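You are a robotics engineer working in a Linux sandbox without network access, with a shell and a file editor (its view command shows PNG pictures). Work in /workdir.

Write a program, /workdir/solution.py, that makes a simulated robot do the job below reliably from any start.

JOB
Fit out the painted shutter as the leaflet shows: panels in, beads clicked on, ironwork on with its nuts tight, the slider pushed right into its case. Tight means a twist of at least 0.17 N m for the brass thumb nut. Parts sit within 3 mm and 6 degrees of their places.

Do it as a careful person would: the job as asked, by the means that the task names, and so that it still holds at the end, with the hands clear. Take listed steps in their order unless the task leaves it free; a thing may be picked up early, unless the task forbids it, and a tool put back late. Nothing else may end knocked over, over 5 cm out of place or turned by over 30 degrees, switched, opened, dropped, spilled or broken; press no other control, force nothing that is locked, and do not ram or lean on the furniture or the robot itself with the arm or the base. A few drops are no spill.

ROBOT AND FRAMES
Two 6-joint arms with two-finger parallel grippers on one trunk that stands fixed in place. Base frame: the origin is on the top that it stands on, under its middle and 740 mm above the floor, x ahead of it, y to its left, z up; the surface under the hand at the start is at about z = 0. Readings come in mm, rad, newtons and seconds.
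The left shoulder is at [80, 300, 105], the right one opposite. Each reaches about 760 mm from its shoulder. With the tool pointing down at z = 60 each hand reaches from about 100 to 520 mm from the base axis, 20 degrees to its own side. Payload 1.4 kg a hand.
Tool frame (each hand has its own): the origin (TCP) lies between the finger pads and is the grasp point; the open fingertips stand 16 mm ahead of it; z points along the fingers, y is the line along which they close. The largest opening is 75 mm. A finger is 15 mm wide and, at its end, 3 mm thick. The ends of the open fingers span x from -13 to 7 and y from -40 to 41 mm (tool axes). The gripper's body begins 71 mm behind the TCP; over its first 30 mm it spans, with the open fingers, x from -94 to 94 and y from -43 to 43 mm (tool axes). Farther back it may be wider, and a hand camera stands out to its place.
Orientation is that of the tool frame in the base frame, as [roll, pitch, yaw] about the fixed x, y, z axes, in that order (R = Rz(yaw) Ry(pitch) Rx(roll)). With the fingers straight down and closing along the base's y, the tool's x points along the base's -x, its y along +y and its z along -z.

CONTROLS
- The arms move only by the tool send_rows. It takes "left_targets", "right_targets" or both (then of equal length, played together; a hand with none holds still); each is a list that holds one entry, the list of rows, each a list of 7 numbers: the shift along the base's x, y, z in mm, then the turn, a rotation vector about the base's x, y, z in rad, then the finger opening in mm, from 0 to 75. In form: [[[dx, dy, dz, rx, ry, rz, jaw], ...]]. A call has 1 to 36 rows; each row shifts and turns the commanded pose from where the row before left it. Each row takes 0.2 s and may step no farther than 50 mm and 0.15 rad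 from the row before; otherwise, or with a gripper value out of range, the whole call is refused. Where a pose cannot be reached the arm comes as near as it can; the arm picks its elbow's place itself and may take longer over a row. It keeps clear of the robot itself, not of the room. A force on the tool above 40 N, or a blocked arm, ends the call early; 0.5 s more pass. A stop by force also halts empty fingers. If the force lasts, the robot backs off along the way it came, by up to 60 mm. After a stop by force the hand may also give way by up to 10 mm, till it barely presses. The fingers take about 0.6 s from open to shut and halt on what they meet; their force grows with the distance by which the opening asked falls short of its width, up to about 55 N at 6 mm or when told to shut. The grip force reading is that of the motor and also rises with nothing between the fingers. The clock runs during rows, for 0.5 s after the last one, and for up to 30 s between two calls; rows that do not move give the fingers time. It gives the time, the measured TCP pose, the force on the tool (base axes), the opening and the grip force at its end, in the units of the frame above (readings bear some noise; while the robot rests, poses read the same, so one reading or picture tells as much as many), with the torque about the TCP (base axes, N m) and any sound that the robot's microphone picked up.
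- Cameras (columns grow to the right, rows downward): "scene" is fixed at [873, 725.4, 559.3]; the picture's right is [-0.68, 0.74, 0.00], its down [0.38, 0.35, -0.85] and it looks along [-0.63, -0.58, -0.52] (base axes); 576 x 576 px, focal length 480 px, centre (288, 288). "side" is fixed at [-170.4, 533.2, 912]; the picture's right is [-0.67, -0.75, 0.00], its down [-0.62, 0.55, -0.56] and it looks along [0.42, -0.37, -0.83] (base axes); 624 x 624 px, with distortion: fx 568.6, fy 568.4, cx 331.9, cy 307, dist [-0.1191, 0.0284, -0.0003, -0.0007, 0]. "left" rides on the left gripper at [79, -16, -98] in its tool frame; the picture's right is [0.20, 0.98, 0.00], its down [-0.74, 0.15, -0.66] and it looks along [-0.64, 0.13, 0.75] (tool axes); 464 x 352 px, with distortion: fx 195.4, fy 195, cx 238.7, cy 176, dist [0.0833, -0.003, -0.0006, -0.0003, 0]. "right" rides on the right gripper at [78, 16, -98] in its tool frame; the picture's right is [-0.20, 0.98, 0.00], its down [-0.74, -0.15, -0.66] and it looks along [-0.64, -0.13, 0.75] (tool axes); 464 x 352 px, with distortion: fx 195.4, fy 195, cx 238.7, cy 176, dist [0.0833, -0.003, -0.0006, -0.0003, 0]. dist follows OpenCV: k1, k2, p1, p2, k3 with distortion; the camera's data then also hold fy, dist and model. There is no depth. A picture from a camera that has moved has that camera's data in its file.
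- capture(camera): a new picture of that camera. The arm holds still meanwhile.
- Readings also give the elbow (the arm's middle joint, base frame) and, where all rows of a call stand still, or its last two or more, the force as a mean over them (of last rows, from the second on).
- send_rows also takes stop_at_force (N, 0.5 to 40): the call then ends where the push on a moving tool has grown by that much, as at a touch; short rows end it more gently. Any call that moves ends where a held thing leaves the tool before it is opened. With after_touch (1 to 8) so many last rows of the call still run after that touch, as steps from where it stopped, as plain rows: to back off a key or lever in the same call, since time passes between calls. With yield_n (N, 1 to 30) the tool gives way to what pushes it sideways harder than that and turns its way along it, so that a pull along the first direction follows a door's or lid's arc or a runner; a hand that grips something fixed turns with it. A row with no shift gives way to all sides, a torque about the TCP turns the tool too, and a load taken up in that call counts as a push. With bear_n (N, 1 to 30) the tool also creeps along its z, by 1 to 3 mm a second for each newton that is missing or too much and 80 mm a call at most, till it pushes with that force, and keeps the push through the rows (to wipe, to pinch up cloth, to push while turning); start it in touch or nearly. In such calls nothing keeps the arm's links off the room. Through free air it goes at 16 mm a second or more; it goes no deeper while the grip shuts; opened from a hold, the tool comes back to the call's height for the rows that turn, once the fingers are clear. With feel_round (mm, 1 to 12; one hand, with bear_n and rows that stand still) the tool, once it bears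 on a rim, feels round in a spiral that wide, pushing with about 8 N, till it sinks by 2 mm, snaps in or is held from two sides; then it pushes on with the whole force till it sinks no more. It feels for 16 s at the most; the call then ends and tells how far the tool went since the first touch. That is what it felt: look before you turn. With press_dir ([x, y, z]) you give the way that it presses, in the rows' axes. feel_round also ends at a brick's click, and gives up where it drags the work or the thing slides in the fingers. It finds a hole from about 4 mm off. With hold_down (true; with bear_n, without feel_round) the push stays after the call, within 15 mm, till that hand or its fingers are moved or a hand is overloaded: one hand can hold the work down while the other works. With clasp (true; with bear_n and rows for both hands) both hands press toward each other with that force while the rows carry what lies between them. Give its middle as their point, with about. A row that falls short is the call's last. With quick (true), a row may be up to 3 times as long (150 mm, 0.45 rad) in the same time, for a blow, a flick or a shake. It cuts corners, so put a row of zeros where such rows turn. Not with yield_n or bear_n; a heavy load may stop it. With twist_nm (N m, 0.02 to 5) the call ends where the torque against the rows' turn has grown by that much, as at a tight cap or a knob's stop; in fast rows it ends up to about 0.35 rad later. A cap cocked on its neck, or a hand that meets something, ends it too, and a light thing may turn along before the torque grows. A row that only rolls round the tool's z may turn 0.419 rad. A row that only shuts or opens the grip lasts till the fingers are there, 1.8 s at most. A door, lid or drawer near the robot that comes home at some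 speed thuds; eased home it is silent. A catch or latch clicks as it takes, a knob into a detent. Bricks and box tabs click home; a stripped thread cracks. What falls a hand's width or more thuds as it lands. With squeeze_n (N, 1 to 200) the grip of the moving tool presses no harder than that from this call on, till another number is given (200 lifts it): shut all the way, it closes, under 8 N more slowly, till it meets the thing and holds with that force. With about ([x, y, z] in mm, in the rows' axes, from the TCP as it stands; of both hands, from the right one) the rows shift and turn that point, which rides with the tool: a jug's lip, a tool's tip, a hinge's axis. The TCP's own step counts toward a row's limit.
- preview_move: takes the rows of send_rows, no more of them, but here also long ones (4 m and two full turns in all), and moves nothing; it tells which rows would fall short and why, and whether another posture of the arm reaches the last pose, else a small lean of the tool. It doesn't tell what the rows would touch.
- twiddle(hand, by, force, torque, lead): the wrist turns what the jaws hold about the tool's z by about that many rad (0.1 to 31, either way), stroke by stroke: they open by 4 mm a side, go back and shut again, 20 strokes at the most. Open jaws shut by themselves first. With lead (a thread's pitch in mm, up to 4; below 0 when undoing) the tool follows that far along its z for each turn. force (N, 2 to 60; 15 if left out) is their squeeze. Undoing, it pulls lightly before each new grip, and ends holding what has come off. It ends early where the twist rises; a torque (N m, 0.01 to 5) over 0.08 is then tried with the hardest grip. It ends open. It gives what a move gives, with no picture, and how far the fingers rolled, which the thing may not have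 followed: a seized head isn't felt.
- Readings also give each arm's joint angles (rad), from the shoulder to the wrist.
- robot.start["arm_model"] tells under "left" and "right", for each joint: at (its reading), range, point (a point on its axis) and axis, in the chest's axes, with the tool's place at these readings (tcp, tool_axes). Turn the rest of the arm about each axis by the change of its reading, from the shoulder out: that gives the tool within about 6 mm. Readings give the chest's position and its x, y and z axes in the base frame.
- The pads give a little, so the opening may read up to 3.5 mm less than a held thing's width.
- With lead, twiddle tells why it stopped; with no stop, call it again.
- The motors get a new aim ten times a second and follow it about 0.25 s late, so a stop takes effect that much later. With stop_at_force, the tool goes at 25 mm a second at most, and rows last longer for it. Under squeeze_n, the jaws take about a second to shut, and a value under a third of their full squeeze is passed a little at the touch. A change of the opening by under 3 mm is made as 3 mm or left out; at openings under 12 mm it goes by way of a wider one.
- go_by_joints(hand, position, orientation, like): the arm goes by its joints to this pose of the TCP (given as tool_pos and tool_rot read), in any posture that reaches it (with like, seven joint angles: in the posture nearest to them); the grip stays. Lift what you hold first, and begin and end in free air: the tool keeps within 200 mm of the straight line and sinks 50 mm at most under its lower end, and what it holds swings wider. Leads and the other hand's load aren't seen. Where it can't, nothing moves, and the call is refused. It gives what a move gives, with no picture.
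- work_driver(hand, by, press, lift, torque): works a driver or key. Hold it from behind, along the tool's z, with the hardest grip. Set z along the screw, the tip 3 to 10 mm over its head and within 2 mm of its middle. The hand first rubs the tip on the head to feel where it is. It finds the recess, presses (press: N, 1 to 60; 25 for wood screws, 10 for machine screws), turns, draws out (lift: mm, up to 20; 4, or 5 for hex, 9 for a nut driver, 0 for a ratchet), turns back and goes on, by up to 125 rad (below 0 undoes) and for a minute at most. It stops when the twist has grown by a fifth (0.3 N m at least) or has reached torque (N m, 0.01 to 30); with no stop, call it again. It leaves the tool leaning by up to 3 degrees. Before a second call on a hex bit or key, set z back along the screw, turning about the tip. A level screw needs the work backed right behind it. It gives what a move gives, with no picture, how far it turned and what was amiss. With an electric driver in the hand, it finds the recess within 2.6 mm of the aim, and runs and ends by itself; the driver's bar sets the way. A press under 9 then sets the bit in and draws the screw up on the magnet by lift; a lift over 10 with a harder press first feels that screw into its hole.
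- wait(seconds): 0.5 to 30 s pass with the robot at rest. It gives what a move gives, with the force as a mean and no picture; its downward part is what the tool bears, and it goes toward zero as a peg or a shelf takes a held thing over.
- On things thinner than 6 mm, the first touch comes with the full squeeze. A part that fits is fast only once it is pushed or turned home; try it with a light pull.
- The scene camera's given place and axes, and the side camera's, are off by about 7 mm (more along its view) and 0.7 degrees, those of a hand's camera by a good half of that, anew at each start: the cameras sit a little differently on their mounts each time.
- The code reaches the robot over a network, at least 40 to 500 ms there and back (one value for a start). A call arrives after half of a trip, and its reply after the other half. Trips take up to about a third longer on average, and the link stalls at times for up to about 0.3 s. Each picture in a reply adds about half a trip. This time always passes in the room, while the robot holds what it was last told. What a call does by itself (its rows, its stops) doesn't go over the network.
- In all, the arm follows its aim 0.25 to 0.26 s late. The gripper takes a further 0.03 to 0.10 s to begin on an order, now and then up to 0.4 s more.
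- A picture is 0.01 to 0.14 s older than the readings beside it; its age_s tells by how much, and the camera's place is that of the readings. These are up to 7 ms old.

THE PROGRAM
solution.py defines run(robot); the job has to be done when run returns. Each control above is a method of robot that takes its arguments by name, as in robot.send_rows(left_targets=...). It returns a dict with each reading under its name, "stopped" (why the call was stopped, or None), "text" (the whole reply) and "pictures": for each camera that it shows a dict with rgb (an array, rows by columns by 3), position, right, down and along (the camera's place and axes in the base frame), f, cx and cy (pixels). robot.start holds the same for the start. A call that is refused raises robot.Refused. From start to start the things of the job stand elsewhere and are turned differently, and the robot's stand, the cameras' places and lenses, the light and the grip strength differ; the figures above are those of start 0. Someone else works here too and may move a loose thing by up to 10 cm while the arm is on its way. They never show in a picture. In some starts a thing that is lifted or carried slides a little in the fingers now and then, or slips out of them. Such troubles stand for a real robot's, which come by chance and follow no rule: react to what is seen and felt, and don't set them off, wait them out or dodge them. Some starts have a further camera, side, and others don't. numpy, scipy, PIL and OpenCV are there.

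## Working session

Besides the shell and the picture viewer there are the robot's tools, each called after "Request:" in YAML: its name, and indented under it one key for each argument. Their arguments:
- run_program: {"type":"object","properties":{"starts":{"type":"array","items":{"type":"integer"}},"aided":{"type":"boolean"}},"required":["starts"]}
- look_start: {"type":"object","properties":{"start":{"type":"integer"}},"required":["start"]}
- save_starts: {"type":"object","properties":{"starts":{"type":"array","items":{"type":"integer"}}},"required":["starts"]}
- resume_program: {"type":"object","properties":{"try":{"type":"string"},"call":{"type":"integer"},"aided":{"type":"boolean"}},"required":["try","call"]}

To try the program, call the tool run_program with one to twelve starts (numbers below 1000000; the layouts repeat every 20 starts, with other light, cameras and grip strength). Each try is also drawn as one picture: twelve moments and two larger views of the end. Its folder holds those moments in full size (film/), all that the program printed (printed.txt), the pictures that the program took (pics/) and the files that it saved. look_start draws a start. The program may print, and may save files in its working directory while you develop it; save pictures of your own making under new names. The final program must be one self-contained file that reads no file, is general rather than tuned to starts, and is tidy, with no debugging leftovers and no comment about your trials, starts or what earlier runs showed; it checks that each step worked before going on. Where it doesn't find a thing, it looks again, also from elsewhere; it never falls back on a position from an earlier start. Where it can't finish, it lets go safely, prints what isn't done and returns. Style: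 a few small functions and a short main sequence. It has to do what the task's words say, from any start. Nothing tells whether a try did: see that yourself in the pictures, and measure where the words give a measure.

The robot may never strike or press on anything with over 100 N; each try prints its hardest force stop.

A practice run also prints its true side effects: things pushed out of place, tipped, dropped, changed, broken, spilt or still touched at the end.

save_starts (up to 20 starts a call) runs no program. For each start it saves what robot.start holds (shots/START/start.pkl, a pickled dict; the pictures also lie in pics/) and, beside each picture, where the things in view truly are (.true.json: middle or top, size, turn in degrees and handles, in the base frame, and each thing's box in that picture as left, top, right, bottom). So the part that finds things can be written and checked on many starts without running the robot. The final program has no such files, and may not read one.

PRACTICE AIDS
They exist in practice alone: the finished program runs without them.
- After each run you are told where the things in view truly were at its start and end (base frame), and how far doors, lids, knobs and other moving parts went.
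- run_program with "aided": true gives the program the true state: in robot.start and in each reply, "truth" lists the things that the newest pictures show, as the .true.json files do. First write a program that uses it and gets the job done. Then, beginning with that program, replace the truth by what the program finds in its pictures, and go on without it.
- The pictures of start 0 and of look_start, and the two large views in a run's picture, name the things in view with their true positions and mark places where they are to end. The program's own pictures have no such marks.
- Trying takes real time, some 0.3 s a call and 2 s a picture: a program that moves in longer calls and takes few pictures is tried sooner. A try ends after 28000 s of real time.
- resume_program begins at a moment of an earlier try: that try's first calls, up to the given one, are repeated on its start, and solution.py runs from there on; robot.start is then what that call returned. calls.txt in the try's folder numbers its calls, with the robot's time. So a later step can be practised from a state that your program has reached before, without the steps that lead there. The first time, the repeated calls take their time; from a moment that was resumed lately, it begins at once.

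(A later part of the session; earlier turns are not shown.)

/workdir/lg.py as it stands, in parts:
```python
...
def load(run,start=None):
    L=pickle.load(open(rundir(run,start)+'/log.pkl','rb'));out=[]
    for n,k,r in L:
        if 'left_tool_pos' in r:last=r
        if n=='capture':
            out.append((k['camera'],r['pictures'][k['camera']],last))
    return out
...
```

```bash
cd /workdir && cat src/b_vision.py
```

```text
# ---------------------------------------------------------------- pictures


def tint(rgb):
    """Colours in the terms of COLOURS."""
    v = np.log(np.maximum(rgb, 0) + 8)
    return np.stack([.45 * v.mean(-1), v[..., 0] - v[..., 1], v[..., 2] - v[..., 1]], -1)


class View:
    """A picture with its lens, its camera's pose and a mask of the pixels that show the room."""

    def __init__(self, picture):
        self.rgb = picture["rgb"].astype(np.float32)
        self.focal = np.array([picture["f"], picture.get("fy", picture["f"])])
        self.centre = np.array([picture["cx"], picture["cy"]]) - .5
        self.lens = np.array(picture.get("dist", np.zeros(5)))
        self.pose = shift(*picture["position"])
        axes = np.array([picture["right"], picture["down"], picture["along"]]).T
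        self.pose[:3, :3] = Rotation.from_matrix(axes).as_matrix()
        self.free = np.zeros(self.rgb.shape[:2], bool)
        self.free[2:-2, 2:-2] = True

    def pixels(self, points):
        """Where points, given in the camera's axes, are seen."""
        x, y = (np.clip(points[..., i] / np.maximum(points[..., 2], 1), -2, 2) for i in (0, 1))
        r, k = x * x + y * y, self.lens
        scale = 1 + r * (k[0] + k[1] * r)
        return self.centre + self.focal * np.stack([x * scale + 2 * k[2] * x * y + k[3] * (r + 2 * x * x),
                                                    y * scale + 2 * k[3] * x * y + k[2] * (r + 2 * y * y)], -1)

    def normals(self, points, tangents):
        """Normals of edges in the picture, and the pixels that these edges move per mm along each axis."""
        normal = unit(self.pixels(points + .1 * unit(tangents)) - self.pixels(points))[:, ::-1] * (1, -1)
        moves = [((self.pixels(points + d) - self.pixels(points - d)) * normal).sum(1) for d in np.eye(3) / 2]
        return normal, np.stack(moves, 1)

    def shows(self, pixels):
        i = np.rint(pixels).astype(int)
        return self.free[i[..., 1].clip(0, self.free.shape[0] - 1), i[..., 0].clip(0, self.free.shape[1] - 1)]

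    def without(self, parts, material):
        """A copy that does not show what these parts have of a material."""
        view, known = copy.copy(self), np.zeros(self.free.shape, np.uint8)
        for part in parts:
            for corners, m in part.shape.solids:
                points = carry(inv(self.pose) @ part.pose, corners)
                if m == material and points[:, 2].min() > 20:
                    cv2.fillConvexPoly(known, cv2.convexHull(np.rint(self.pixels(points)).astype(np.int32)), 1)
        view.free = self.free & (cv2.dilate(known, np.ones((3, 3))) == 0)
        return view

    def colours(self, pixels):
        u = pixels.astype(np.float32)
        return cv2.remap(self.rgb, u[..., 0], u[..., 1], cv2.INTER_CUBIC, borderMode=cv2.BORDER_REPLICATE)


def cast(scene, rays):
    """First hits of rays from the camera in a scene of (shape, pose in the camera's axes)."""
    depth, material, normal = np.full(len(rays), 1e9), np.full(len(rays), ANY), np.zeros_like(rays)
    for shape, pose in scene:
        some = np.flatnonzero(norm(np.cross(unit(rays), pose[:3, 3]), axis=1) < shape.radius)
        if len(some):
            t, m, n = shape.hit(inv(pose)[:3, 3], rays[some] @ pose[:3, :3])
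            nearer = t < depth[some]
            some = some[nearer]
            depth[some], material[some], normal[some] = t[nearer], m[nearer], n[nearer] @ pose[:3, :3].T
    return depth, material, normal


def edge_points(shape, eye, focal):
    """Points with tangents, about 3 pixels apart, on the edges and hole rims that face the eye."""
    front = (shape.planes[:, :3] @ eye + shape.planes[:, 3] > 0)[shape.faces]
    sharp = shape.planes[shape.faces, :3].prod(1).sum(1) < .6
    a, b = shape.ends[(front[:, 0] != front[:, 1]) | (front[:, 0] & sharp)].transpose(1, 0, 2)
    sight = (a + b) / 2 - eye
    counts = np.ceil(norm(np.cross(b - a, unit(sight)), axis=1) * focal / norm(sight, axis=1) / 3)
    counts = counts.astype(int).clip(1, 150)
    edge = np.repeat(np.arange(len(counts)), counts)
    t = (np.arange(len(edge)) - (np.cumsum(counts) - counts)[edge] + .5) / counts[edge]
    points, tangents = [a[edge] + (b - a)[edge] * t[:, None]], [(b - a)[edge]]
    for x, y, radius in shape.holes:
        sight = eye - (x, y, 0)
        if focal * (2 * radius * sight[2] - PLATE * norm(sight[:2])) / (sight @ sight) < 3.5:
            continue
        angle = np.arctan2(eye[1] - y, eye[0] - x) + np.radians(range(-75, 76, 25))
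        out = np.c_[np.cos(angle), np.sin(angle), 0 * angle]
        points.append(radius * out + (x, y, PLATE))
        tangents.append(np.cross(out, (0, 0, 1)))
    return np.vstack(points), np.vstack(tangents), np.arange(sum(map(len, points))) >= len(edge)


def outline(view, shape, pose, scene, creases):
    """Visible points of a shape's edges, in the camera's axes.

    Each comes with its normal, its moves, the materials on both sides and its flank: 0 or 1 at the ends, else 2.
    """
    points, tangents, rim = edge_points(shape, inv(pose)[:3, 3], view.focal[0])
    flank = np.where(rim | (abs(tangents[:, 0]) > abs(tangents[:, 1])), 2, points[:, 0] > 0)
    points, tangents = carry(pose, points), tangents @ pose[:3, :3].T
    keep = view.shows(view.pixels(points)) & (points[:, 2] > 20) & (norm(points, axis=1) < 680)
    points, tangents, rim, flank = points[keep], tangents[keep], rim[keep], flank[keep]
    normal, moves = view.normals(points, tangents)
    aside = .5 * moves / np.maximum((moves ** 2).sum(1, keepdims=True), 1e-9)
    (t0, m0, n0), (t1, m1, n1) = cast(scene, points - aside), cast(scene, points + aside)
    hidden_by = (1 - np.maximum(t0, t1)) * norm(points, axis=1)
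    keep = (hidden_by < 2.5) & (rim | (m0 != m1) | (abs(t0 - t1) > .04) | creases & ((n0 * n1).sum(1) < .6))
    sides = np.where(rim[:, None], ANY, np.c_[m0, m1])
    return points[keep], normal[keep], moves[keep], sides[keep], flank[keep]


def find_edges(view, pixels, normal, sides, reach):
    """Offset along each normal to the edge that best parts the expected materials, and its merit."""
    if not len(pixels):
        return np.zeros(0), np.zeros(0)
    steps = np.arange(-reach - 2.5, reach + 2.6, .5)
    line, along = pixels[:, None] + steps[:, None] * normal[:, None], normal[:, None, ::-1] * (1, -1)
    rgb = sum(view.colours(line + k * along) for k in (-1, 0, 1)) / 3
    slope = norm(rgb[:, 2:] - rgb[:, :-2], axis=-1)
    slope = (slope[:, :-2] + 2 * slope[:, 1:-1] + slope[:, 2:]) / 4
    before, here, after = slope[:, 2:-4], slope[:, 3:-3], slope[:, 4:-2]
    colour, steps = tint(rgb), steps[5:-5]
    change, due = colour[:, 9:-1] - colour[:, 1:-9], (COLOURS[sides[:, 1]] - COLOURS[sides[:, 0]])[:, None]
    size, vague = norm(change, axis=-1), np.isin(sides, (ANY, STEEL))
    merit = (unit(change) * unit(due)).sum(-1) * (.6 * ramp(size, 0, .12) + .4 * ramp(size, 0, .4))
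    for k, seen in enumerate((colour[:, 1:-9], colour[:, 9:-1])):
        off = norm((seen - COLOURS[sides[:, k], None])[..., 1:], axis=-1)
        merit *= np.exp(-(off / np.where(sides[:, k, None] == BRASS, 1.4, .7)) ** 2)
    plain = np.where((sides == BRASS).sum(1, keepdims=True) == 1, .22, .4) * ramp(size, 0, .15)
    merit = np.where(vague.any(1)[:, None], .7 * ramp(size, 0, .25), np.maximum(merit, plain))
    merit = np.where((sides == (ANY, BLACK)).all(1)[:, None], ramp(change[..., 0], 0, -.25), merit)
    merit *= (here >= before) & (here > after) & view.shows(line[:, 5:-5])
    merit *= ramp(here, 1, 5)
    best = np.arange(len(pixels)), (merit * np.exp(-.4 * (steps / reach) ** 2)).argmax(1)
    fine = .25 * (before - after)[best] / np.minimum((before - 2 * here + after)[best], -1e-6)
    return steps[best[1]] + fine.clip(-.5, .5), np.where(merit[best] > .2, merit[best], 0)


def edge_terms(view, shape, pose, scene, reach, creases=False):
    """Normal equations for a small move of a shape in the camera's axes; per flank, points that fit and all points."""
    points, normal, moves, sides, flank = outline(view, shape, pose, scene, creases)
    offset, merit = find_edges(view, view.pixels(points), normal, sides, reach)
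    jacobian = np.c_[moves, np.cross(points, moves)]
    weight = merit / (1 + (offset / max(reach / 3, .7)) ** 2) * np.where((sides == BENCH).any(1), .3, 1)
    agreement = ramp(merit, 0, .45) * np.exp(-(offset / 1.5) ** 2)
    telling = np.where((sides[:, 0] != sides[:, 1]) | (sides[:, 0] == ANY), 1, .25)
    tally = np.array([np.bincount(flank, agreement * telling, 3), np.bincount(flank, telling, 3)])
    return jacobian.T @ (jacobian * weight[:, None]), jacobian.T @ (weight * offset), tally


def adjoint(T):
    """Turns a small move in T's own axes into one in the axes that T is given in."""
    R = T[:3, :3]
    return np.block([[R, np.cross(T[:3, 3], R.T).T], [np.zeros((3, 3)), R]])


def scene_of(view, parts):
    back = inv(view.pose)
    return [(SHUTTER, back)] + [(p.shape, back @ p.pose) for p in parts]


def fit_camera(view, expected, doubt, parts, reaches):
    """Refines a camera's pose by the edges of the shutter and of the fitted parts.

    Returns its new covariance and the share of the shutter's edges that fit.
    """
    prior, known = inv(doubt), [0] + [i + 1 for i, p in enumerate(parts) if p.fitted]
    for reach in reaches:
        scene = scene_of(view, parts)
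        hs, bs, tallies = zip(*(edge_terms(view, *scene[i], scene, reach) for i in known))
        doubt = inv(prior + sum(hs))
        view.pose = view.pose @ from_vector(-doubt @ (sum(bs) + prior @ to_vector(inv(expected) @ view.pose)))
    return doubt, tallies[0][0].sum() / (tallies[0][1].sum() + 20)


def fit_part(views, part, others, doubt, reaches=(8, 5, 3, 2, 2), about=None):
    """Refines a part's pose by its edges and scores it. Its doubt is about its own origin, or about another pose."""
    first = part.pose
    axes = adjoint(inv(shift(*first[:3, 3]) if about is None else about) @ first)
    prior = axes.T @ np.diag(doubt ** -2.) @ axes
    for reach in reaches:
        H, g, tally = prior.copy(), -prior @ to_vector(inv(first) @ part.pose), 0
        for view in views:
            scene = scene_of(view, others + [part])
            h, b, counts = edge_terms(view, *scene[-1], scene, reach, True)
            link = adjoint(scene[-1][1])
            H, g, tally = H + link.T @ h @ link, g + link.T @ b, tally + counts
        part.pose = part.pose @ from_vector(np.linalg.solve(H, g))
    good, count = tally
    part.score = good.sum() / (count.sum() + 3) * ((good + .5) / (count + .5))[:2].min() ** .5
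    part.whole = count[:2].min() > 1.5
    return part


# ---------------------------------------------------------------- finding things


def likeness(colour, material):
    """From 0 to 1: how much each colour looks like the material."""
    light, red, blue = np.moveaxis(colour, -1, 0)
    if material == TEAL:
        return ramp(red, 0, -.2)
    if material == RED:
        return ramp(red, .25, .4) * ramp(blue, -.55, -.45)
    if material == ORANGE:
        return ramp(red, .3, .45) * ramp(blue, -.25, -.4)
    if material == BRASS:
        return ramp(blue, -.5, -.75) * ramp(red, .62, .5)
    if material == STEEL:    # it mirrors the room, so it is known only by standing out
        around = cv2.medianBlur((colour * 60 + 80).clip(0, 255).astype(np.uint8), 21)
        return ramp(norm(colour - (around - 79.5) / 60, axis=-1), .06, .2)
    return ramp(blue, -.22, -.13) * ramp(abs(red - .05), .25, .15) * ramp(light, 2.2, 2.05)


def shaded(colour, material):
    """From 0 to 1: whether each colour may be the material in deep shade."""
    hue = ramp(colour[..., 2], -.35, -.55) if material == BRASS else material == BLACK
    return hue * ramp(colour[..., 0], 1.65, 1.5)


def top_view(view, middle, half, z, cell):
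    """Colours of a square of the level z from above, where they are seen, and the square's corner."""
    corner = np.subtract(middle, half)
    xs, ys = (corner[i] + np.arange(0, 2 * half, cell) for i in (0, 1))
    grid = np.stack([*np.meshgrid(xs, ys), np.full((len(ys), len(xs)), z)], -1)
    pixels = view.pixels(carry(inv(view.pose), grid))
    return tint(view.colours(pixels)), view.shows(pixels), corner


def white_balance(views):
    """Gains for red, green and blue that give the board its known colour."""
    points = box(range(-140, 221, 20), np.r_[-440:-239:20, 240:441:20], [BOARD])
    pixels = [view.pixels(carry(inv(view.pose), points)) for view in views]
    seen = np.vstack([view.colours(u[None])[0][view.shows(u)] for view, u in zip(views, pixels)])
    return (BOARD_RGB / np.median(seen, 0)).astype(np.float32)


def stencil(solids, degrees, cell, rim):
    """+1 inside the plans of solids turned by an angle, -1 in a band around them, each summing to one."""
    half = int((norm(np.vstack(solids)[:, :2], axis=1).max() + rim) / cell + 2)
    x = np.arange(-half, half + 1) * cell
    hulls = [ConvexHull(carry(spot(0, 0, 0, degrees), corners)[:, :2]).equations for corners in solids]
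    gap = np.min([np.max([a * x + b * x[:, None] + c for a, b, c in hull], 0) for hull in hulls], 0)
    inside, band = gap < .5, (gap > rim / 3) & (gap < rim)
    return (inside / inside.sum() - band / band.sum()).astype(np.float32)


def best_matches(layers, angles, cell, rim, least, most):
    """Peaks (score, x, y, degrees) of the match between top views and their solids, best first."""
    scores = np.array([np.min([cv2.filter2D(image.astype(np.float32), -1, stencil(solids, a, cell, rim),
                                            borderType=cv2.BORDER_CONSTANT) for image, solids in layers], 0)
                       for a in angles])
    best = cv2.GaussianBlur(scores.max(0), (0, 0), 1)
    peaks = np.argwhere((best > least) & (best >= cv2.dilate(best, np.ones((13, 13)))))
    return sorted(((best[r, c], c * cell, r * cell, angles[scores[:, r, c].argmax()]) for r, c in peaks))[::-1][:most]


def shutter_match(views, middle, half, angles):
    """The pose of the red frame that best explains the views."""
    image = 0
    for view in views:
        colour, seen, corner = top_view(view, middle, half, TOP, 3)
        red = likeness(colour, RED)
        image = image + seen * (red - (1 - red) * ramp(colour[..., 2], -.2, -.3) * ramp(colour[..., 0], 1.9, 2.1))
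    found = best_matches([(image, [corners for corners, _ in SHUTTER.solids[:5]])], angles, 3, 24, 0, 1)
    _, x, y, degrees = found[0] if found else (0, half, half, 0)
    return spot(corner[0] + x, corner[1] + y, 0, degrees)


def ground(points, parts=()):
    """Heights of what lies uppermost at some points."""
    eye = np.r_[points[:, :2].mean(0), 5000]
    scene = [(SHUTTER, shift(*-eye))] + [(p.shape, shift(*-eye) @ p.pose) for p in parts]
    return (1 - cast(scene, points * (1, 1, 0) - eye)[0].clip(max=1)) * eye[2]


def resting(shape, pose, parts):
    """The poses in which a shape may rest about there: level, and aslant where it lies across an edge."""
    middle, skin = carry(pose, shape.middle), carry(pose, shape.skin)
    under = ground(skin, parts)
    poses = [shift(0, 0, np.sort(under)[len(under) // 2] - skin[:, 2].min() + shape.corners[:, 2].min()) @ pose]
    if np.ptp(under) > 2:
        lift, a, b = linprog([1, 0, 0], -np.c_[np.ones(len(skin)), (skin - middle)[:, :2]], skin[:, 2] - under,
                             bounds=[(None, None), (-.5, .5), (-.5, .5)]).x
        poses.append(shift(*middle) @ from_vector([0, 0, lift, *np.arctan([b, -a]), 0]) @ shift(*-middle) @ pose)
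    return poses


def on_sight_line(view, seen, kind, degrees, roll, parts):
    """Resting poses of a part, so turned and rolled, whose middle the camera sees where it sees a point."""
    shape, sight, poses = SHAPES[kind], view.pose[:3, 3] - seen, []
    for level in (BOARD, 0, 25, 45):
        pose = spot(0, 0, level, degrees) @ laid(kind, roll)
        middle = carry(pose, shape.middle)
        pose = shift(*seen + sight * (middle - seen)[2] / sight[2] - middle) @ pose
        for guess in resting(shape, pose, parts):
            higher = carry(guess, shape.middle)[2] - middle[2]
            guess = shift(*sight[:2] * higher / sight[2], 0) @ guess
            if abs(higher) < 11 and all(apart(guess, other) > 2 for other in poses):
                poses.append(guess)
    return poses


def inside_score(views, part):
    """From 0 to 1: whether the part's body has its colour and enough of it is in view."""
    mix, score = np.random.default_rng(0), 1.
    for material in set(part.shape.materials) - {STEEL, ANY}:
        points = np.vstack([mix.dirichlet(np.full(len(corners), 1.5 / len(corners)), 60) @ corners
                            for corners, m in part.shape.solids if m == material])
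        pixels = [view.pixels(carry(inv(view.pose) @ part.pose, points)) for view in views]
        seen = np.array([view.shows(u) for view, u in zip(views, pixels)])
        colour = np.array([tint(view.colours(u[None])[0]) for view, u in zip(views, pixels)])
        like = np.maximum(likeness(colour, material), shaded(colour, material))
        score *= ramp(seen.mean(1).max(), .1, .4) * ramp((like * seen).sum() / (seen.sum() + 1), .1, .6)
    return score


def refit(views, kind, pose, others):
    """A part that lies about there, fitted and scored. Only several views can tell its height and its slant."""
    part = Part(kind, pose)
    doubt = spread((8, 8, .4), (.3, .3, 8)) if part.level() else spread((8, 8, 2), (5, 5, 8))
    fit_part(views, part, others, doubt, (5, 3, 3, 2, 2) if kind == "nut" else (8, 5, 3, 2, 2))
    if len(views) > 1:
        fit_part(views, part, others, spread(2, 3), (5, 3, 2, 2))
    part.score *= inside_score(views, part)
    return part


def examine(views, kind, pose, others):
    """The part that best fits the views, of those that lie about there in any of the ways that look much alike."""
    ways = {"hinge": [(degrees, 0) for degrees in (0, 90, 180, 270)], "case": [(0, 0), (180, 0)],
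            "long bead": [(0, 0), (0, 90)], "short bead": [(0, 0), (0, 90)],
            "nut": [(0, 0), (0, 180)] + list(itertools.product(range(0, 360, 20), (62, 90)))}
    found, seen = [Part(kind, pose)], carry(pose, SHAPES[kind].middle)
    far = norm(views[0].pose[:3, 3] - seen) > 290
    for degrees, roll in ways.get(kind, [(0, stance(kind, pose))]):
        found += [refit(views, kind, guess, others)
                  for guess in on_sight_line(views[0], seen, kind, heading(pose) + degrees, roll, others)]
        if kind == "nut" and len(views) == 1 and (far or not .2 < max(p.score for p in found) < .68):
            break
    return max(found, key=lambda p: p.score * (1 if p.pose[2, 2] > .998 else .93))


def coverage(views, shape, point, others):
    """A function that tells, for poses of a shape near a point, how much of its colour they cover in the views."""
    chance, corner = np.random.default_rng(0), np.r_[point[:2] - 140, -10]
    cells = np.moveaxis(np.indices((70, 70, 28)), 0, -1) * 4. + corner
    columns, votes = cells.reshape(-1, 28, 3), []
    buried = (ground(columns[:, 0], others).reshape(70, 70, 1) - cells[..., 2]).clip(-8, 8)
    for view in views:
        there = carry(inv(view.pose), columns)
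        pixels, scene = view.pixels(there), scene_of(view, others)
        seen = view.shows(pixels) & np.stack([cast(scene, there[:, k])[0] > .98 for k in range(28)], 1)
        colour, material = tint(view.colours(pixels)), shape.materials[0]
        like = np.maximum(2 * ramp(likeness(colour, material), 0, .5), 1.2 * shaded(colour, material))
        votes.append((seen * (like - 1)).reshape(buried.shape))
    body = np.vstack([chance.dirichlet(np.full(len(c), 1.5 / len(c)), 3000) @ c for c, _ in shape.solids])
    areas = [len(np.unique(np.delete(body, axis, 1) // 3, axis=0)) for axis in range(3)]
    body = chance.choice(body[np.unique(body // 5, axis=0, return_index=True)[1]], 100)

    def covered(poses):
        points = np.moveaxis(poses[:, :3, :3] @ body.T + poses[:, :3, 3:] - corner[:, None], 1, 0) / 4
        total = -sum(areas) * map_coordinates(buried, points, order=1, cval=8).clip(0).mean(1)
        for view, vote in zip(views, votes):
            sight = unit(view.pose[:3, 3] - poses[:, :3, 3])[:, None] @ poses[:, :3, :3]
            total += abs(sight[:, 0]) @ areas * map_coordinates(vote, points, order=1).mean(1)
        return total

    return covered


def tumbled(views, kind, point, others):
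    """The part, at any slant near a point, that best explains the views; found by many random climbs."""
    shape, chance = SHAPES[kind], np.random.default_rng(0)
    views = [view.without(others, shape.materials[0]) for view in views]
    covered = coverage(views, shape, point, others)
    state = np.c_[chance.uniform(-100, 100, (600, 3)) * (1, 1, .25) + (*point[:2], 30), chance.normal(0, (1, 1, 2), (600, 3))]
    poses, scores = np.tile(np.eye(4), (600, 1, 1)), np.full(600, -np.inf)
    for k, step in enumerate(np.geomspace(1.5, .1, 120)):
        tried, moved = state + step * chance.normal(0, spread(12, 20), state.shape), poses.copy()
        moved[:, :3, :3] = Rotation.from_rotvec(tried[:, 3:]).as_matrix()
        moved[:, :3, 3] = tried[:, :3] - moved[:, :3, :3] @ shape.middle
        score = covered(moved)
        better = score > scores
        state[better], poses[better], scores[better] = tried[better], moved[better], score[better]
        if k == 20:    # all go on from the best spots, each in its own turn
            state[:, :3], scores[:] = chance.choice(state[np.argsort(-scores)[:20], :3], 600), -np.inf
    leads = []
    for pose in poses[np.argsort(-scores)[:300]]:
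        if len(leads) < 16 and all(apart(nearest_alike(kind, pose, lead), lead) > 16 for lead in leads):
            leads.append(pose)
    leads += [leads[0] @ shift(*shape.middle) @ spot(0, 0, 0, degrees) @ shift(*-shape.middle) @ rolled(kind, roll)
              for degrees in range(0, 360, 90) for roll in (0, 180)]

    def fitted(pose):
        part = refit(views, kind, fit_part(views, Part(kind, pose), others, spread(5, 10), (8, 6, 4)).pose, others)
        part.score *= ramp(covered(part.pose[None])[0] / max(scores.max(), 1), .3, .85)
        return part

    best = max(map(fitted, leads), key=lambda p: p.score)
    return [best] + [fitted(best.pose @ from_vector(d)) for d in chance.normal(0, spread(3, 5), (10, 6))]


def plan_layers(view, kind, roll, middle, half, fitted):
    """For each material of a part: how much the view from above looks like it, and the part's low solids of it."""
    layers = []
    for material in set(SHAPES[kind].materials) - {ANY}:
        solids = [carry(laid(kind, roll), corners) for corners, m in SHAPES[kind].solids if m == material]
        height = solids[0][:, 2].mean()
        colour, seen, _ = top_view(view.without(fitted, material), middle[:2], half, middle[2] + height + 1, 2)
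        layers.append((likeness(colour, material) * seen, [c for c in solids if c[:, 2].mean() < height + 12]))
    return layers


def detect(view, kind, middle, half, fitted):
    """Loose parts of one kind that the view shows on or near a level square, best first."""
    found = []
    for roll in (0, *ROLLS[kind]) if kind in ("handle", "slider") else [0]:
        layers = plan_layers(view, kind, roll, middle, half, fitted)
        angles = range(0, 1 if kind == "nut" else 180 if kind in TWO_WAY and not roll else 360, 6)
        if min(image.sum() for image, _ in layers) > 20:
            poses = [spot(*np.add(middle, (x - half, y - half, 0)), degrees) @ laid(kind, roll)
                     for _, x, y, degrees in best_matches(layers, angles, 2, 12, .25, 3 if roll else 6)]
            found += [examine([view], kind, pose, fitted) for pose in poses if pose[0, 3] < 300]
    return sorted((p for p in found if p.pose[0, 3] < 260), key=lambda p: -p.score)
```

```bash
cd /workdir && cat sy.sh dr.sh; ls runs runs/*13*; W=170 ./sy.sh 13 4 'confirm|track' | head -70
```

```text
#!/bin/sh
# sy.sh RUN START [pattern to drop]
grep -v -E "track|search .* \[\]|^  File|^    |Traceback|${3:-zzzz}" /workdir/runs/$(printf %03d $1)_start$2/say.txt | sed -e 's/-0\.0\b/0/g; s/\b0\.0\b/0/g; s/  */ /g' | cut -c1-${W:-190}
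#!/bin/sh
# dr.sh RUN START: compact story
grep -v -E "track|^    |confirm|hover|pressed|in\?|  at grip .*width|slipped out|^  stop|stroke" /workdir/runs/$(printf %03d $1)_start$2/say.txt | sed -E 's/([0-9])\.[0-9]([ )])/\1\2/g; s/-0\b/0/g; s/  */ /g; s/ F\[.*//; s/(locate [0-9.]+ [0-9]+ [a-z ]+[0-9]) [0-9. ]*/\1 /; s/ result ([0-9]+ [0-9.]+).*/ ok \1/; s/ set down ([0-9]+).*/ down/' | cut -c1-${W:-120}
runs:
002_start4
003_start4
004_start0
004_start11
004_start5
005_start1
005_start2
005_start3
006_start4
007_start0
007_start1
007_start10
007_start11
007_start15
007_start17
007_start19
007_start2
007_start3
007_start5
007_start7
007_start8
008_start0
008_start1
008_start10
008_start11
008_start15
008_start16
008_start17
008_start18
008_start19
008_start2
008_start3
008_start5
009_start2
009_start3
010_start0
010_start1
010_start10
010_start11
010_start15
010_start16
010_start17
010_start18
010_start19
010_start2
010_start3
010_start5
011_start12
011_start13
011_start6
011_start9
012_start14
012_start37
012_start38
012_start4
013_start11
013_start37
013_start38
013_start4

runs/011_start13:
calls.txt
film.png
log.stream
looks.pkl
printed.txt
say.txt
snaps.pkl
solution.py

runs/013_start11:
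calls.txt
film.png
log.stream
looks.pkl
printed.txt
say.txt
snaps.pkl
solution.py

runs/013_start37:
calls.txt
film.png
log.stream
looks.pkl
printed.txt
say.txt
snaps.pkl
solution.py

runs/013_start38:
calls.txt
film.png
log.stream
looks.pkl
printed.txt
say.txt
snaps.pkl
solution.py

runs/013_start4:
calls.txt
film.png
log.stream
looks.pkl
printed.txt
say.txt
snaps.pkl
solution.py
0.78 0.75 0.80 0.74 0.71 0.79 0.37 [17.4 -0.3 1.2] [-0.1 -1.2 0.1 0.6 1. 0.5 -0.6 -0.4] [136. 144.5 142.5]
0.72 0.80 0.84 0.78 0.81 0.79 0.73 [20.3 0.3 0.5] [ 0.1 -0.4 0.5 -0. 1. 1.4 -1.5 1.1] [116. 110.4 109.8]
start 4 missing [] lo0.93 lo0.92 ca0.87 lo0.90 lo0.89 pa0.86 pa0.85 hi0.89 hi0.88 sh0.88 sh0.88 sl0.80 nu0.90 nu0.90 nu0.89 nu0.89 nu0.88 sh0.81 ha0.67 sh0.79
short bead to wall 0 (20.0 232.0 9.0 0 0 0)
 at grip (-0.7 0 0.5 0.2 0 0.1) width 17.0 (0.2 -0.4 1.0 0 0.1 0.1)
 at grip (-0.1 -0.3 0.9 0.1 0.2 0.1) width 17.0 (0 -0.3 0.8 0.1 0.2 0.1)
 set down 50 (0.9 -0.4 -1.0 0.1 -0.2 0.2) F[-1.3 0.2 7.9] w17.0 
 locate 0.77 68 short bead 3 0.77 0.77 0.57 0.77 (19.7 209.5 9.0 0.9 -0.2 -0.1)
short bead 68 left tilt 0 cost 15.1 (19.7 209.5 9.0 0.9 -0.2 -0.1) -> (0 160.0 36.7 0 0 0)
 at grip (1.2 1.5 -0.8 -0.2 0.2 0.1) width 10.1 (1.5 1.5 -5.6 -0.7 0 -0.1)
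 TROUBLE 81 the grip failed F[-0.5 -0.2 -0.7] w30.1 stops so far: 1, the hardest at 54 N
 locate 0.83 89 short bead 3 0.83 0.51 0.83 (19.9 209.5 9.0 0.7 -0.1 0)
short bead 89 left tilt 0 cost 14.9 (19.9 209.5 9.0 0.7 -0.1 0) -> (0 145.0 36.7 0 0 0)
 at grip (4.1 1.0 -23.1 0.2 0.8 0) TROUBLE 97 the hand does not get to it F[ 1.7 0.5 15.6] w29.6 stops so far: 2, the hardest at 54 N / row 1: the force on the tool passe
 locate 0.80 105 short bead 3 0.79 0.50 0.04 0.80 (20.0 209.4 9.0 0.7 -0.2 0)
short bead 105 left tilt 0 cost 15.4 (20.0 209.4 9.0 0.7 -0.2 0) -> (0 160.0 36.7 0 0 0)
 at grip (0.1 0.7 -1.2 -0.2 0.1 0.1) width 0 (2.4 0.1 -3.3 -0.2 0.9 -0.4)
 TROUBLE 117 the grip failed F[-0.2 1.1 0.3] w29.9 stops so far: 2, the hardest at 54 N
 locate 0.79 126 short bead 3 0.79 0.42 0.06 0.79 (20.1 210.2 8.9 0.8 -0.3 -0.3)
short bead 126 left tilt 20 cost 14.5 (20.1 210.2 8.9 0.8 -0.3 -0.3) -> (0 160.0 36.7 0 0 0)
 at grip (-0.3 -2.3 -17.4 0.9 -0.1 0) TROUBLE 134 the hand does not get to it F[-1. 1. 6.6] w30.0 stops so far: 2, the hardest at 54 N / row 1: FORCE
 locate 0.79 141 short bead 3 0.77 0.05 0.07 0.79 (19.9 210.3 9.0 0.5 -0.3 -0.3)
short bead 141 left tilt 20 cost 14.1 (19.9 210.3 9.0 0.5 -0.3 -0.3) -> (0 160.0 36.7 0 0 0)
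 at grip (2.7 1.6 -4.1 -0.4 0.7 0) width 5.9 (-3.2 -5.1 -7.2 1.6 -0.5 -0.2)
 TROUBLE 155 the grip failed F[-0.4 3.9 1.2] w29.8 stops so far: 4, the hardest at 54 N
 locate 0.81 163 short bead 3 0.81 0.15 0.08 (20.5 232.2 17.8 91.0 1.8 1.3)
short bead 163 left tilt 10 cost 3.5 (21.0 218.5 17.6 -89.0 -1.3 1.8) -> (-93.4 120.0 41.1 -23.5 23.5 -87.8)
 at grip (0.7 -0.1 0.3 -0.1 -0.2 -0.1) width 12.9 (0.4 -0.5 0.1 0 -0.2 0.1)
 set down 177 (0.2 0.7 0.8 1.0 -0.2 0.2) F[-1.5 0.4 4.5] w12.7 stops so far: 4, the hardest at 54 N
 locate 0.79 188 short bead 3 0.79 0.79 0.79 0.79 (-94.0 120.3 37.0 -1.7 -1.4 91.2)
short bead 188 left tilt 0 cost 0 (-94.0 120.3 37.0 1.4 -1.7 -88.8) -> (0 145.0 36.7 0 0 0)
 at grip (-0.5 0.3 -0.2 0.1 0 -0.1) width 17.1 (-0.9 0 -0.2 0.1 0.2 0.2)
 hover 205 (0.2 0.2 15.9 -0.3 -0.1 0.1)
 in? 208 (-0.9 0.7 -0.1 0.2 0.3 0) F[-0.8 0.1 10.1] w17.0 stops so far: 4, the hardest at 54 N
 result 214 0.69 1.00 (-0.5 0.1 0.3 -0.1 -0.2 -0.8)
short bead to wall 10.504246864318848 (20.0 238.1 16.9 63.0 0 0)
 at grip (-0.2 -0.8 -0.1 0.2 0.1 -0.3) width 13.1 (-1.5 -6.3 -1.3 1.9 -0.3 -0.5)
FAILED the grip failed
 locate 0.85 234 short bead 3 0.85 0.16 0.14 0.85 (35.1 298.7 8.7 1.6 -0.2 -0.3)
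short bead to wall 0 (-10.0 232.0 9.0 0 0 0)
 at grip (-0.2 -0.1 -0.9 -0.1 0.2 -0.1) width 17.0 (0.2 0.1 -0.5 -0.1 0.3 -0.1)
 set down 246 (-0.2 0.3 -0.3 0.1 -0.1 -0.1) F[-0.6 0.4 1.6] w17.0 stops so far: 4, the hardest at 54 N / row 1: FORCE
 locate 0.76 265 short bead 3 0.76 0.59 0.76 (-11.0 209.5 8.8 0.3 -0.2 0.1)
short bead 265 left tilt 0 cost 15.2 (-11.0 209.5 8.8 0.3 -0.2 0.1) -> (-90.0 80.0 36.7 0 0 -90.0)
 at grip (2.7 -0.7 -15.2 0.4 0.6 -0.6) TROUBLE 271 the hand does not get to it F[-1. 1.5 -0.4] w30.2 stops so far: 4, the hardest at 54 N / row 1: FORCE
 locate 0.77 278 short bead 3 0.77 0.37 0.76 (-11.0 209.4 8.9 0.1 -0.3 0.2)
short bead 278 left tilt 20 cost 15.4 (-11.0 209.4 8.9 0.1 -0.3 0.2) -> (-90.0 80.0 36.7 0 0 -90.0)
 at grip (-0.1 -3.1 -17.8 0.9 0.1 0.1) TROUBLE 286 the hand does not get to it F[-1.5 2.6 4.7] w30.2 stops so far: 4, the hardest at 54 N / row 1: FORCE
 locate 0.76 293 short bead 3 0.76 0.76 0.76 (-11.0 209.5 8.9 0.2 -0.2 0.1)
short bead 293 left tilt 15 cost 15.6 (-11.0 209.5 8.9 0.2 -0.2 0.1) -> (0 0 36.7 0 0 0)
 at grip (-2.3 1.4 -25.5 -0.1 -0.4 -0.2) TROUBLE 299 the hand does not get to it F[-1.4 1.5 4.8] w29.6 stops so far: 4, the hardest at 54 N / row 1: FORCE
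 locate 0.78 306 short bead 3 0.78 0.78 0.78 (-11.1 209.5 8.9 0.3 -0.4 0.2)
short bead 306 left tilt 20 cost 15.8 (-11.1 209.5 8.9 0.3 -0.4 0.2) -> (-90.0 80.0 36.7 0 0 -90.0)
 at grip (0.1 -1.4 -16.8 0.7 0.6 0.1) TROUBLE 314 the hand does not get to it F[-4.2 7.3 14.4] w30.3 stops so far: 5, the hardest at 54 N / row 1: the force on the tool p
 locate 0.80 322 short bead 3 0.80 0.67 0.80 (-11.0 209.5 8.8 0.3 -0.3 0.3)
short bead 322 left tilt 30 cost 16.5 (-11.0 209.5 8.8 0.3 -0.3 0.3) -> (-90.0 80.0 36.7 0 0 -90.0)
 at grip (-16.0 -4.2 -20.6 1.1 -3.2 -1.1) TROUBLE 328 the hand does not get to it F[-2.2 1.7 7.6] w29.8 stops so far: 5, the hardest at 54 N / row 1: FORCE
 locate 0.81 336 short bead 3 0.80 0.55 0.81 (-11.0 209.5 8.9 0.4 -0.2 0.2)
short bead 336 left tilt 10 cost 16.9 (-11.0 209.5 8.9 0.4 -0.2 0.2) -> (0 -25.0 36.7 0 0 0)
 at grip (-1.2 -0.6 -24.1 0.9 0.2 0) TROUBLE 344 the hand does not get to it F[-1.4 2.1 17.6] w30.2 stops so far: 6, the hardest at 54 N / row 1: the force on the tool pa
 locate 0.80 352 short bead 3 0.80 0.53 0.79 (-11.0 209.5 8.9 0.3 -0.3 0.1)
short bead 352 left tilt 45 cost 17.4 (-11.0 209.5 8.9 0.3 -0.3 0.1) -> (-90.0 80.0 36.7 0 0 -90.0)
 at grip (-22.6 -11.3 5.1 1.3 -5.6 -3.4) TROUBLE 364 the hand does not get to it F[-0.7 0.2 29.2] w30.6 left hand out of reach, approached as far as the arm can: row 1 (r
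 locate 0.83 374 short bead 3 0.83 0.83 0.83 (-11.0 209.4 8.8 0.2 -0.3 0.3)
short bead 374 left tilt 0 cost 17.2 (-11.0 209.4 8.8 0.2 -0.3 0.3) -> (-90.0 80.0 36.7 0 0 -90.0)
 at grip (2.5 -1.3 -16.2 0.2 0.7 0.3) TROUBLE 382 the hand does not get to it F[-1.6 0.4 0.4] w30.1 stops so far: 6, the hardest at 54 N / row 1: FORCE
 locate 0.82 389 short bead 3 0.82 0.82 0.62 0.82 (-11.2 209.5 9.0 0.2 -0.2 0.2)
short bead 389 left tilt 20 cost 17.3 (-11.2 209.5 9.0 0.2 -0.2 0.2) -> (-90.0 80.0 36.7 0 0 -90.0)
 at grip (-0.5 -3.0 -17.5 1.0 -0.2 -0.4) TROUBLE 397 the hand does not get to it F[-1.2 1.7 5.7] w30.4 stops so far: 6, the hardest at 54 N / row 1: FORCE
FAILED the hand does not get to it
```

```bash
cd /workdir && cat t43.py jt.py off.py; python - <<'E'
import pickle
s=pickle.load(open('shots/0/start.pkl','rb'))
for j in s['arm_model']['left']['joints'] if 'joints' in s['arm_model']['left'] else s['arm_model']['left'].items(): print(j)
E
```

```text
from off import *
import glob
parts=[Part(k,p) for k in STEPS if k not in('nut','slider') for p in STEPS[k]]
Arm.reaches=lambda s,g:True
st=pickle.load(open('shots/0/start.pkl','rb'));R=Fake(st)
for d in sorted(glob.glob('runs/01[012]_start*')):
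    S=pickle.load(open(d+'/snaps.pkl','rb'))
    if not S: continue
    sn=S[max(S)];s=''
    arms=[]
    for v in sn['arms']:
        arm=Arm(R,v['name'],set());vars(arm).update(v);arms.append(arm)
    for place in STEPS['nut']:
        s+=' |'
        for arm in arms:
            r=norm((place-arm.stand)[:2,3])
            n=[len(stroke(arm,place,t,parts)) for t in TURNING] if r<530 else [0,0]
            if max(n):s+=' %s%3.0f %d/%d'%(arm.name[0],r,*n)
    print(d[5:].replace('_start',' '),s)
"""jt.py RUN START FROM TO: calls with joints"""
import lg,numpy as np,sys,re
np.set_printoptions(precision=1,suppress=True,linewidth=200)
L=lg.log(int(sys.argv[1]),int(sys.argv[2]))
for n in range(int(sys.argv[3]),int(sys.argv[4])+1):
    c,k,r=L[n]
    if c=='capture':print(n,'cap');continue
    a='left' if 'left_targets' in k else 'right'
    rows=np.array(k[a+'_targets'][0])
    t=' / '.join(l for l in r.get('text','').split('\n') if 'reach' in l or 'stopped' in l)
    t=re.sub(r'; the commanded pose.*|\((left|right) hand\)|(left|right) hand out of reach, approached as far as the arm can: |\(1 is at the shoulder\)','',t)
    s=' '.join(map(str,(n,a[0],len(rows),rows.sum(0)[:6]*(1,1,1,57.3,57.3,57.3),{x[:4]:b for x,b in k.items() if 'targets' not in x and x!='press_dir'} or '',np.array(r[a+'_tool_pos']),np.delete(r[a+'_joint angles'],2).tolist(),'F',np.array(r[a+'_force']),r[a+'_gripper_width'],t[:110])))
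    print(re.sub(' +',' ',s).replace(',',''))
import sys,pickle,time,types
sys.path.insert(0,'/workdir')
import lg,lay
src=''.join(open(f'/workdir/src/{n}.py').read() for n in ('a_model','b_vision','c_arm','d_plan','e_job'))
exec(compile(src,'src','exec'))
np.set_printoptions(precision=1,suppress=True,linewidth=170)
def say(*a,end='\n'):print(*a,end=end)
class Fake:
    def __init__(s,start): s.start=start
    def capture(s,camera): return {'pictures':{camera:s.pic}}
def survey(run,start):
    L=pickle.load(open(lg.rundir(run,start)+'/log.pkl','rb'));R=Fake(L[0][2])
    arms={n:Arm(R,n,set()) for n in('left','right')};views={'left':[],'right':[],'scene':[]}
    for n,k,r in L:
        if 'left_tool_pos' in r:last=r
        if n=='capture':
            c=k['camera'];R.pic=r['pictures'][c]
            if c in arms: arms[c].reply=last;views[c].append(arms[c].capture())
            else: views[c].append(View(R.pic))
    return R,arms,views
def frame_truth(i):
    lb=[t['centre'] for t in lay.truth(i%20) if t['name'].startswith('long')]
    return min(c[0] for c in lb)+25,lb[0][1]+305
def overlay(view,parts=(),s=2,held=None,mount=None,shutter=True):
    im=cv2.resize((255*(view.rgb/255)**.75).astype(np.uint8),None,fx=s,fy=s,interpolation=cv2.INTER_CUBIC)
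    back=inv(view.pose);scene=[(SHUTTER,back)]+[(p.shape,back@p.pose) for p in parts]
    if held is not None: scene.append((held.shape,inv(mount)@held.pose))
    for k,(sh,po) in enumerate(scene):
        if k==0 and not shutter: continue
        pts=outline(view,sh,po,scene,False)[0]
        for u in (view.pixels(pts)+.5)*s-.5:
            cv2.circle(im,(int(round(u[0])),int(round(u[1]))),0 if s<3 else 1,(0,255,0) if k==0 else (255,0,255),-1)
    return im
def mm(T): return '('+' '.join('%.1f'%v for v in to_vector(T)*(1,1,1,57.3,57.3,57.3))+')'
('at', [0.00384, 0.43267, 0.00017, 1.2699, 1.43466, 1.56347, 0.00873])
('range', [[-2.58309, 3.01942], [-1.53589, 2.05949], [0.0, 0.0], [0.03491, 3.05433], [-1.53589, 1.53589], [0.03491, 3.10669], [-2.05949, 2.05949]])
('point', [[60.0, 300.0, -40.9], [80.0, 299.9, 0.0], [80.0, 299.9, 0.0], [190.7, 299.5, 239.7], [441.4, 298.5, 267.0], [481.3, 298.4, 193.2], [441.9, 298.2, 157.7]])
('axis', [[0.0, 0.0, -1.0], [0.0039, 1.0, 0.0], [0.0, 0.0, 0.0], [0.0039, 1.0, 0.0], [0.0039, 1.0, 0.0], [1.0, -0.0039, 0.0043], [-0.0043, 0.0073, 1.0]])
('slides', [False, False, False, False, False, False, False])
('tcp', [398.5, 297.1, 26.5])
('tool_axes', [[-1.0, -0.0049, -0.0043], [-0.0049, 1.0, -0.0074], [0.0043, -0.0073, -1.0]])
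```

```bash
cd /workdir && W=260 ./sy.sh 13 11 'confirm|track' | grep -n -A14 "^nut" | sed -n 1,50p
```

```text
24:nut 157 right tilt 0 cost 4.4 (87.2 -417.9 9.0 0 0 -0.2) -> (0 -80.0 9.0 0 0 0)
25- at grip (0 -0.2 0.8 0 -0.1 -0.1) width 22.4 (-0.3 0.6 0 0 -0.2 -0.2)
26- set down 173 (-1.1 0.9 -0.7 -0.1 0.4 -0.1) F[ 1.6 -0.3 6.4] w22.4 
27:nut 178 left tilt 10 cost 1.3 (-1.0 -79.1 9.0 0 0 -0.1) -> (88.3 125.0 39.7 0 0 60.0)
28- at grip (1.0 -0.5 0.2 0.2 -0.3 -0.1) width 22.6 (1.0 0 0.5 0.1 -0.2 0.2)
29- hover 198 (-0.5 -0.3 12.7 0 0.1 -0.1)
30- in? 201 (-0.4 0.4 6.2 -0.2 -0.2 -0.1) F[-2.6 0.8 8.2] w22.4 
31- stroke 34 1 [3][1][2][1][1][2]
32- stop 6 -0.04 (1.2 1.2 -1.0 0.1 0.3 1.0) F[-0.4 -0.5 4.2] w22.9 row 6: the torque grew by the amount asked [1]0.03 0.01 0.02 -0.02 [2][1][1]
33- stop 10 0.16 (-0.5 -0.5 -0.5 -0.4 -0.1 -1.4) F[1.3 0.2 1.6] w22.6 [0]0.15 0.42 0.47 strokes 10 True {''}
34- result 239 0.85 1.00 (-0.2 0.6 0.1 0 -0.1 0)
35:nut 240 right tilt 20 cost 2.0 (133.8 -431.9 9.0 0 0 -0.1) -> (88.3 -125.0 39.7 0 0 20.0)
36- at grip (-0.4 0.4 0.4 0.1 -0.1 0) width 22.8 (-0.2 0.6 0.8 0.1 -0.1 0)
37- hover 259 (0.4 0.5 12.4 -0.1 0 0)
38- in? 262 (-0.2 -0.8 5.2 0.3 -0.2 -0.1) F[-0.5 -0.5 11.1] w22.7 
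39- stroke 31 5 [4]
40- stop 1 0.15 (3.8 -0.8 2.3 0.5 0.7 1.8) F[-5.8 -5.3 0.4] w22.7 row 1: the torque grew by the amount asked [8]CAUGHT0.17 0.07 0.06 -0.09 [7][7]CAUGHT
41- stop 4 -0.03 (-5.9 6.2 -12.6 -4.1 -4.6 -2.6) F[-0.2 -1.5 13. ] w0.0 row 6: the held thing left the tool [18]CAUGHT-0.13 -0.15 -0.15 0.06 
42- stop 5 0.22 (-3.8 2.5 -3.7 -10.3 -1.2 5.8) F[ 6.4 4.7 -0.8] w23.5 stops so far: 1, the hardest at 64 N [15]CAUGHT
43- stop 6 -0.01 (0.6 -1.8 -0.7 -0.4 0.1 -0.3) F[-1.4 -1.7 -0.2] w0.0 stops so far: 2, the hardest at 64 N [8]CAUGHT
44- stop 7 0.02 (-2.7 -16.3 -0.7 -3.8 -1.0 1.3) F[-0.7 -1.4 -0.9] w0.0 stops so far: 3, the hardest at 64 N [1]
45- stop 8 0.03 (0.3 0.8 2.1 0.1 0 -0.3) F[ 0.4 1.4 -0.9] w0.0 right hand out of reach, approached as far as the arm can: row 2 (r [21]CAUGHTstrokes 8 False {''}
46- TROUBLE 322 it does not sit fast in its place F[ 1.7 1.1 -0.3] w75.0 stops so far: 3, the hardest at 64 N
47- mistrust 0.17 0.55 [37.3 1. -9. ]
48- mistrust 0.32 0.65 [ 14.1 -35.8 -4.6]
49- mistrust 0.35 0.28 [ 13.8 -37.2 -4.4]
--
51:nut 332 right tilt -15 cost 10.1 (-28.7 -367.5 24.8 121.3 -1.6 -1.2) -> (88.3 -1.7 38.4 6.8 16.5 134.2)
52- mistrust 0.15 0.55 [ -4.3 1.5 -15.1]
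53- TROUBLE 334 it lies otherwise than it seemed F[ 0.3 -0.4 0.4] w75.0 stops so far: 3, the hardest at 64 N
54- mistrust 0.26 0.30 [7.8 4.1 1.9]
55- mistrust 0.27 0.48 [16.2 -9.3 3.2]
56- mistrust 0.17 0.56 [ 25.8 -34.2 -7.1]
57- locate 0.37 342 nut 3 0.15 0.15 0.14 0.18 0.16 0.17 0.16 0.15 0.16 0.17 0.17 0.39 0.22 0.36 0.37 0.37 0.13 0.33 0.24 0.23 0.26 0.12 (22.9 -417.0 25.6 -48.7 -70.6 67.1)
58- TROUBLE 342 it is out of reach F[ 1. 0.6 -0.8] w75.0 stops so far: 3, the hardest at 64 N
59- mistrust 0.44 0.36 [ 19. -27.5 -6. ]
60- mistrust 0.45 0.52 [ 4.8 -13.5 -2.1]
61- mistrust 0.16 0.49 [-6.4 -6.6 -6.8]
62- locate 0.37 349 nut 3 0.29 0.23 0.22 0.20 0.17 0.14 0.17 0.12 0.22 0.19 0.19 0.28 0.28 0.30 0.25 0.28 0.25 0.23 0.19 0.05 0.25 0.24 (-52.3 -399.0 8.3 -1.0 -1.5 -1.3)
63:nut 349 right tilt 20 cost 2.0 (-52.3 -399.0 8.3 -1.0 -1.5 -1.3) -> (88.3 -125.0 39.7 0 0 0)
64- mistrust 0.25 0.32 [ 4.2 9. 11.1]
65- TROUBLE 351 it lies otherwise than it seemed F[-0.1 -0.4 -0.4] w75.0 stops so far: 3, the hardest at 64 N
66- mistrust 0.39 0.33 [ 6. 13.1 15.5]
67- mistrust 0.19 0.47 [19.9 -4.3 3.1]
68- mistrust 0.26 0.42 [-7.3 -4.5 -1.5]
69- locate 0.48 358 nut 3 0.42 0.29 0.30 0.35 0.36 0.37 0.30 0.35 0.44 0.36 0.44 0.40 0.32 0.27 0.35 0.28 0.33 0.34 0.33 0.26 0.23 0.33 (2.5 -417.7 6.3 -2.2 1.3 1.2)
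70:nut 358 right tilt 20 cost 2.0 (2.5 -417.7 6.3 -2.2 1.3 1.2) -> (88.3 -125.0 39.7 0 0 140.0)
71- TROUBLE 360 it lies otherwise than it seemed F[ 0.5 -0.4 1.3] w75.0 stops so far: 3, the hardest at 64 N
72- mistrust 0.31 0.52 [11.4 13.5 8.7]
73- mistrust 0.22 0.55 [11. -7.8 -8.6]
```

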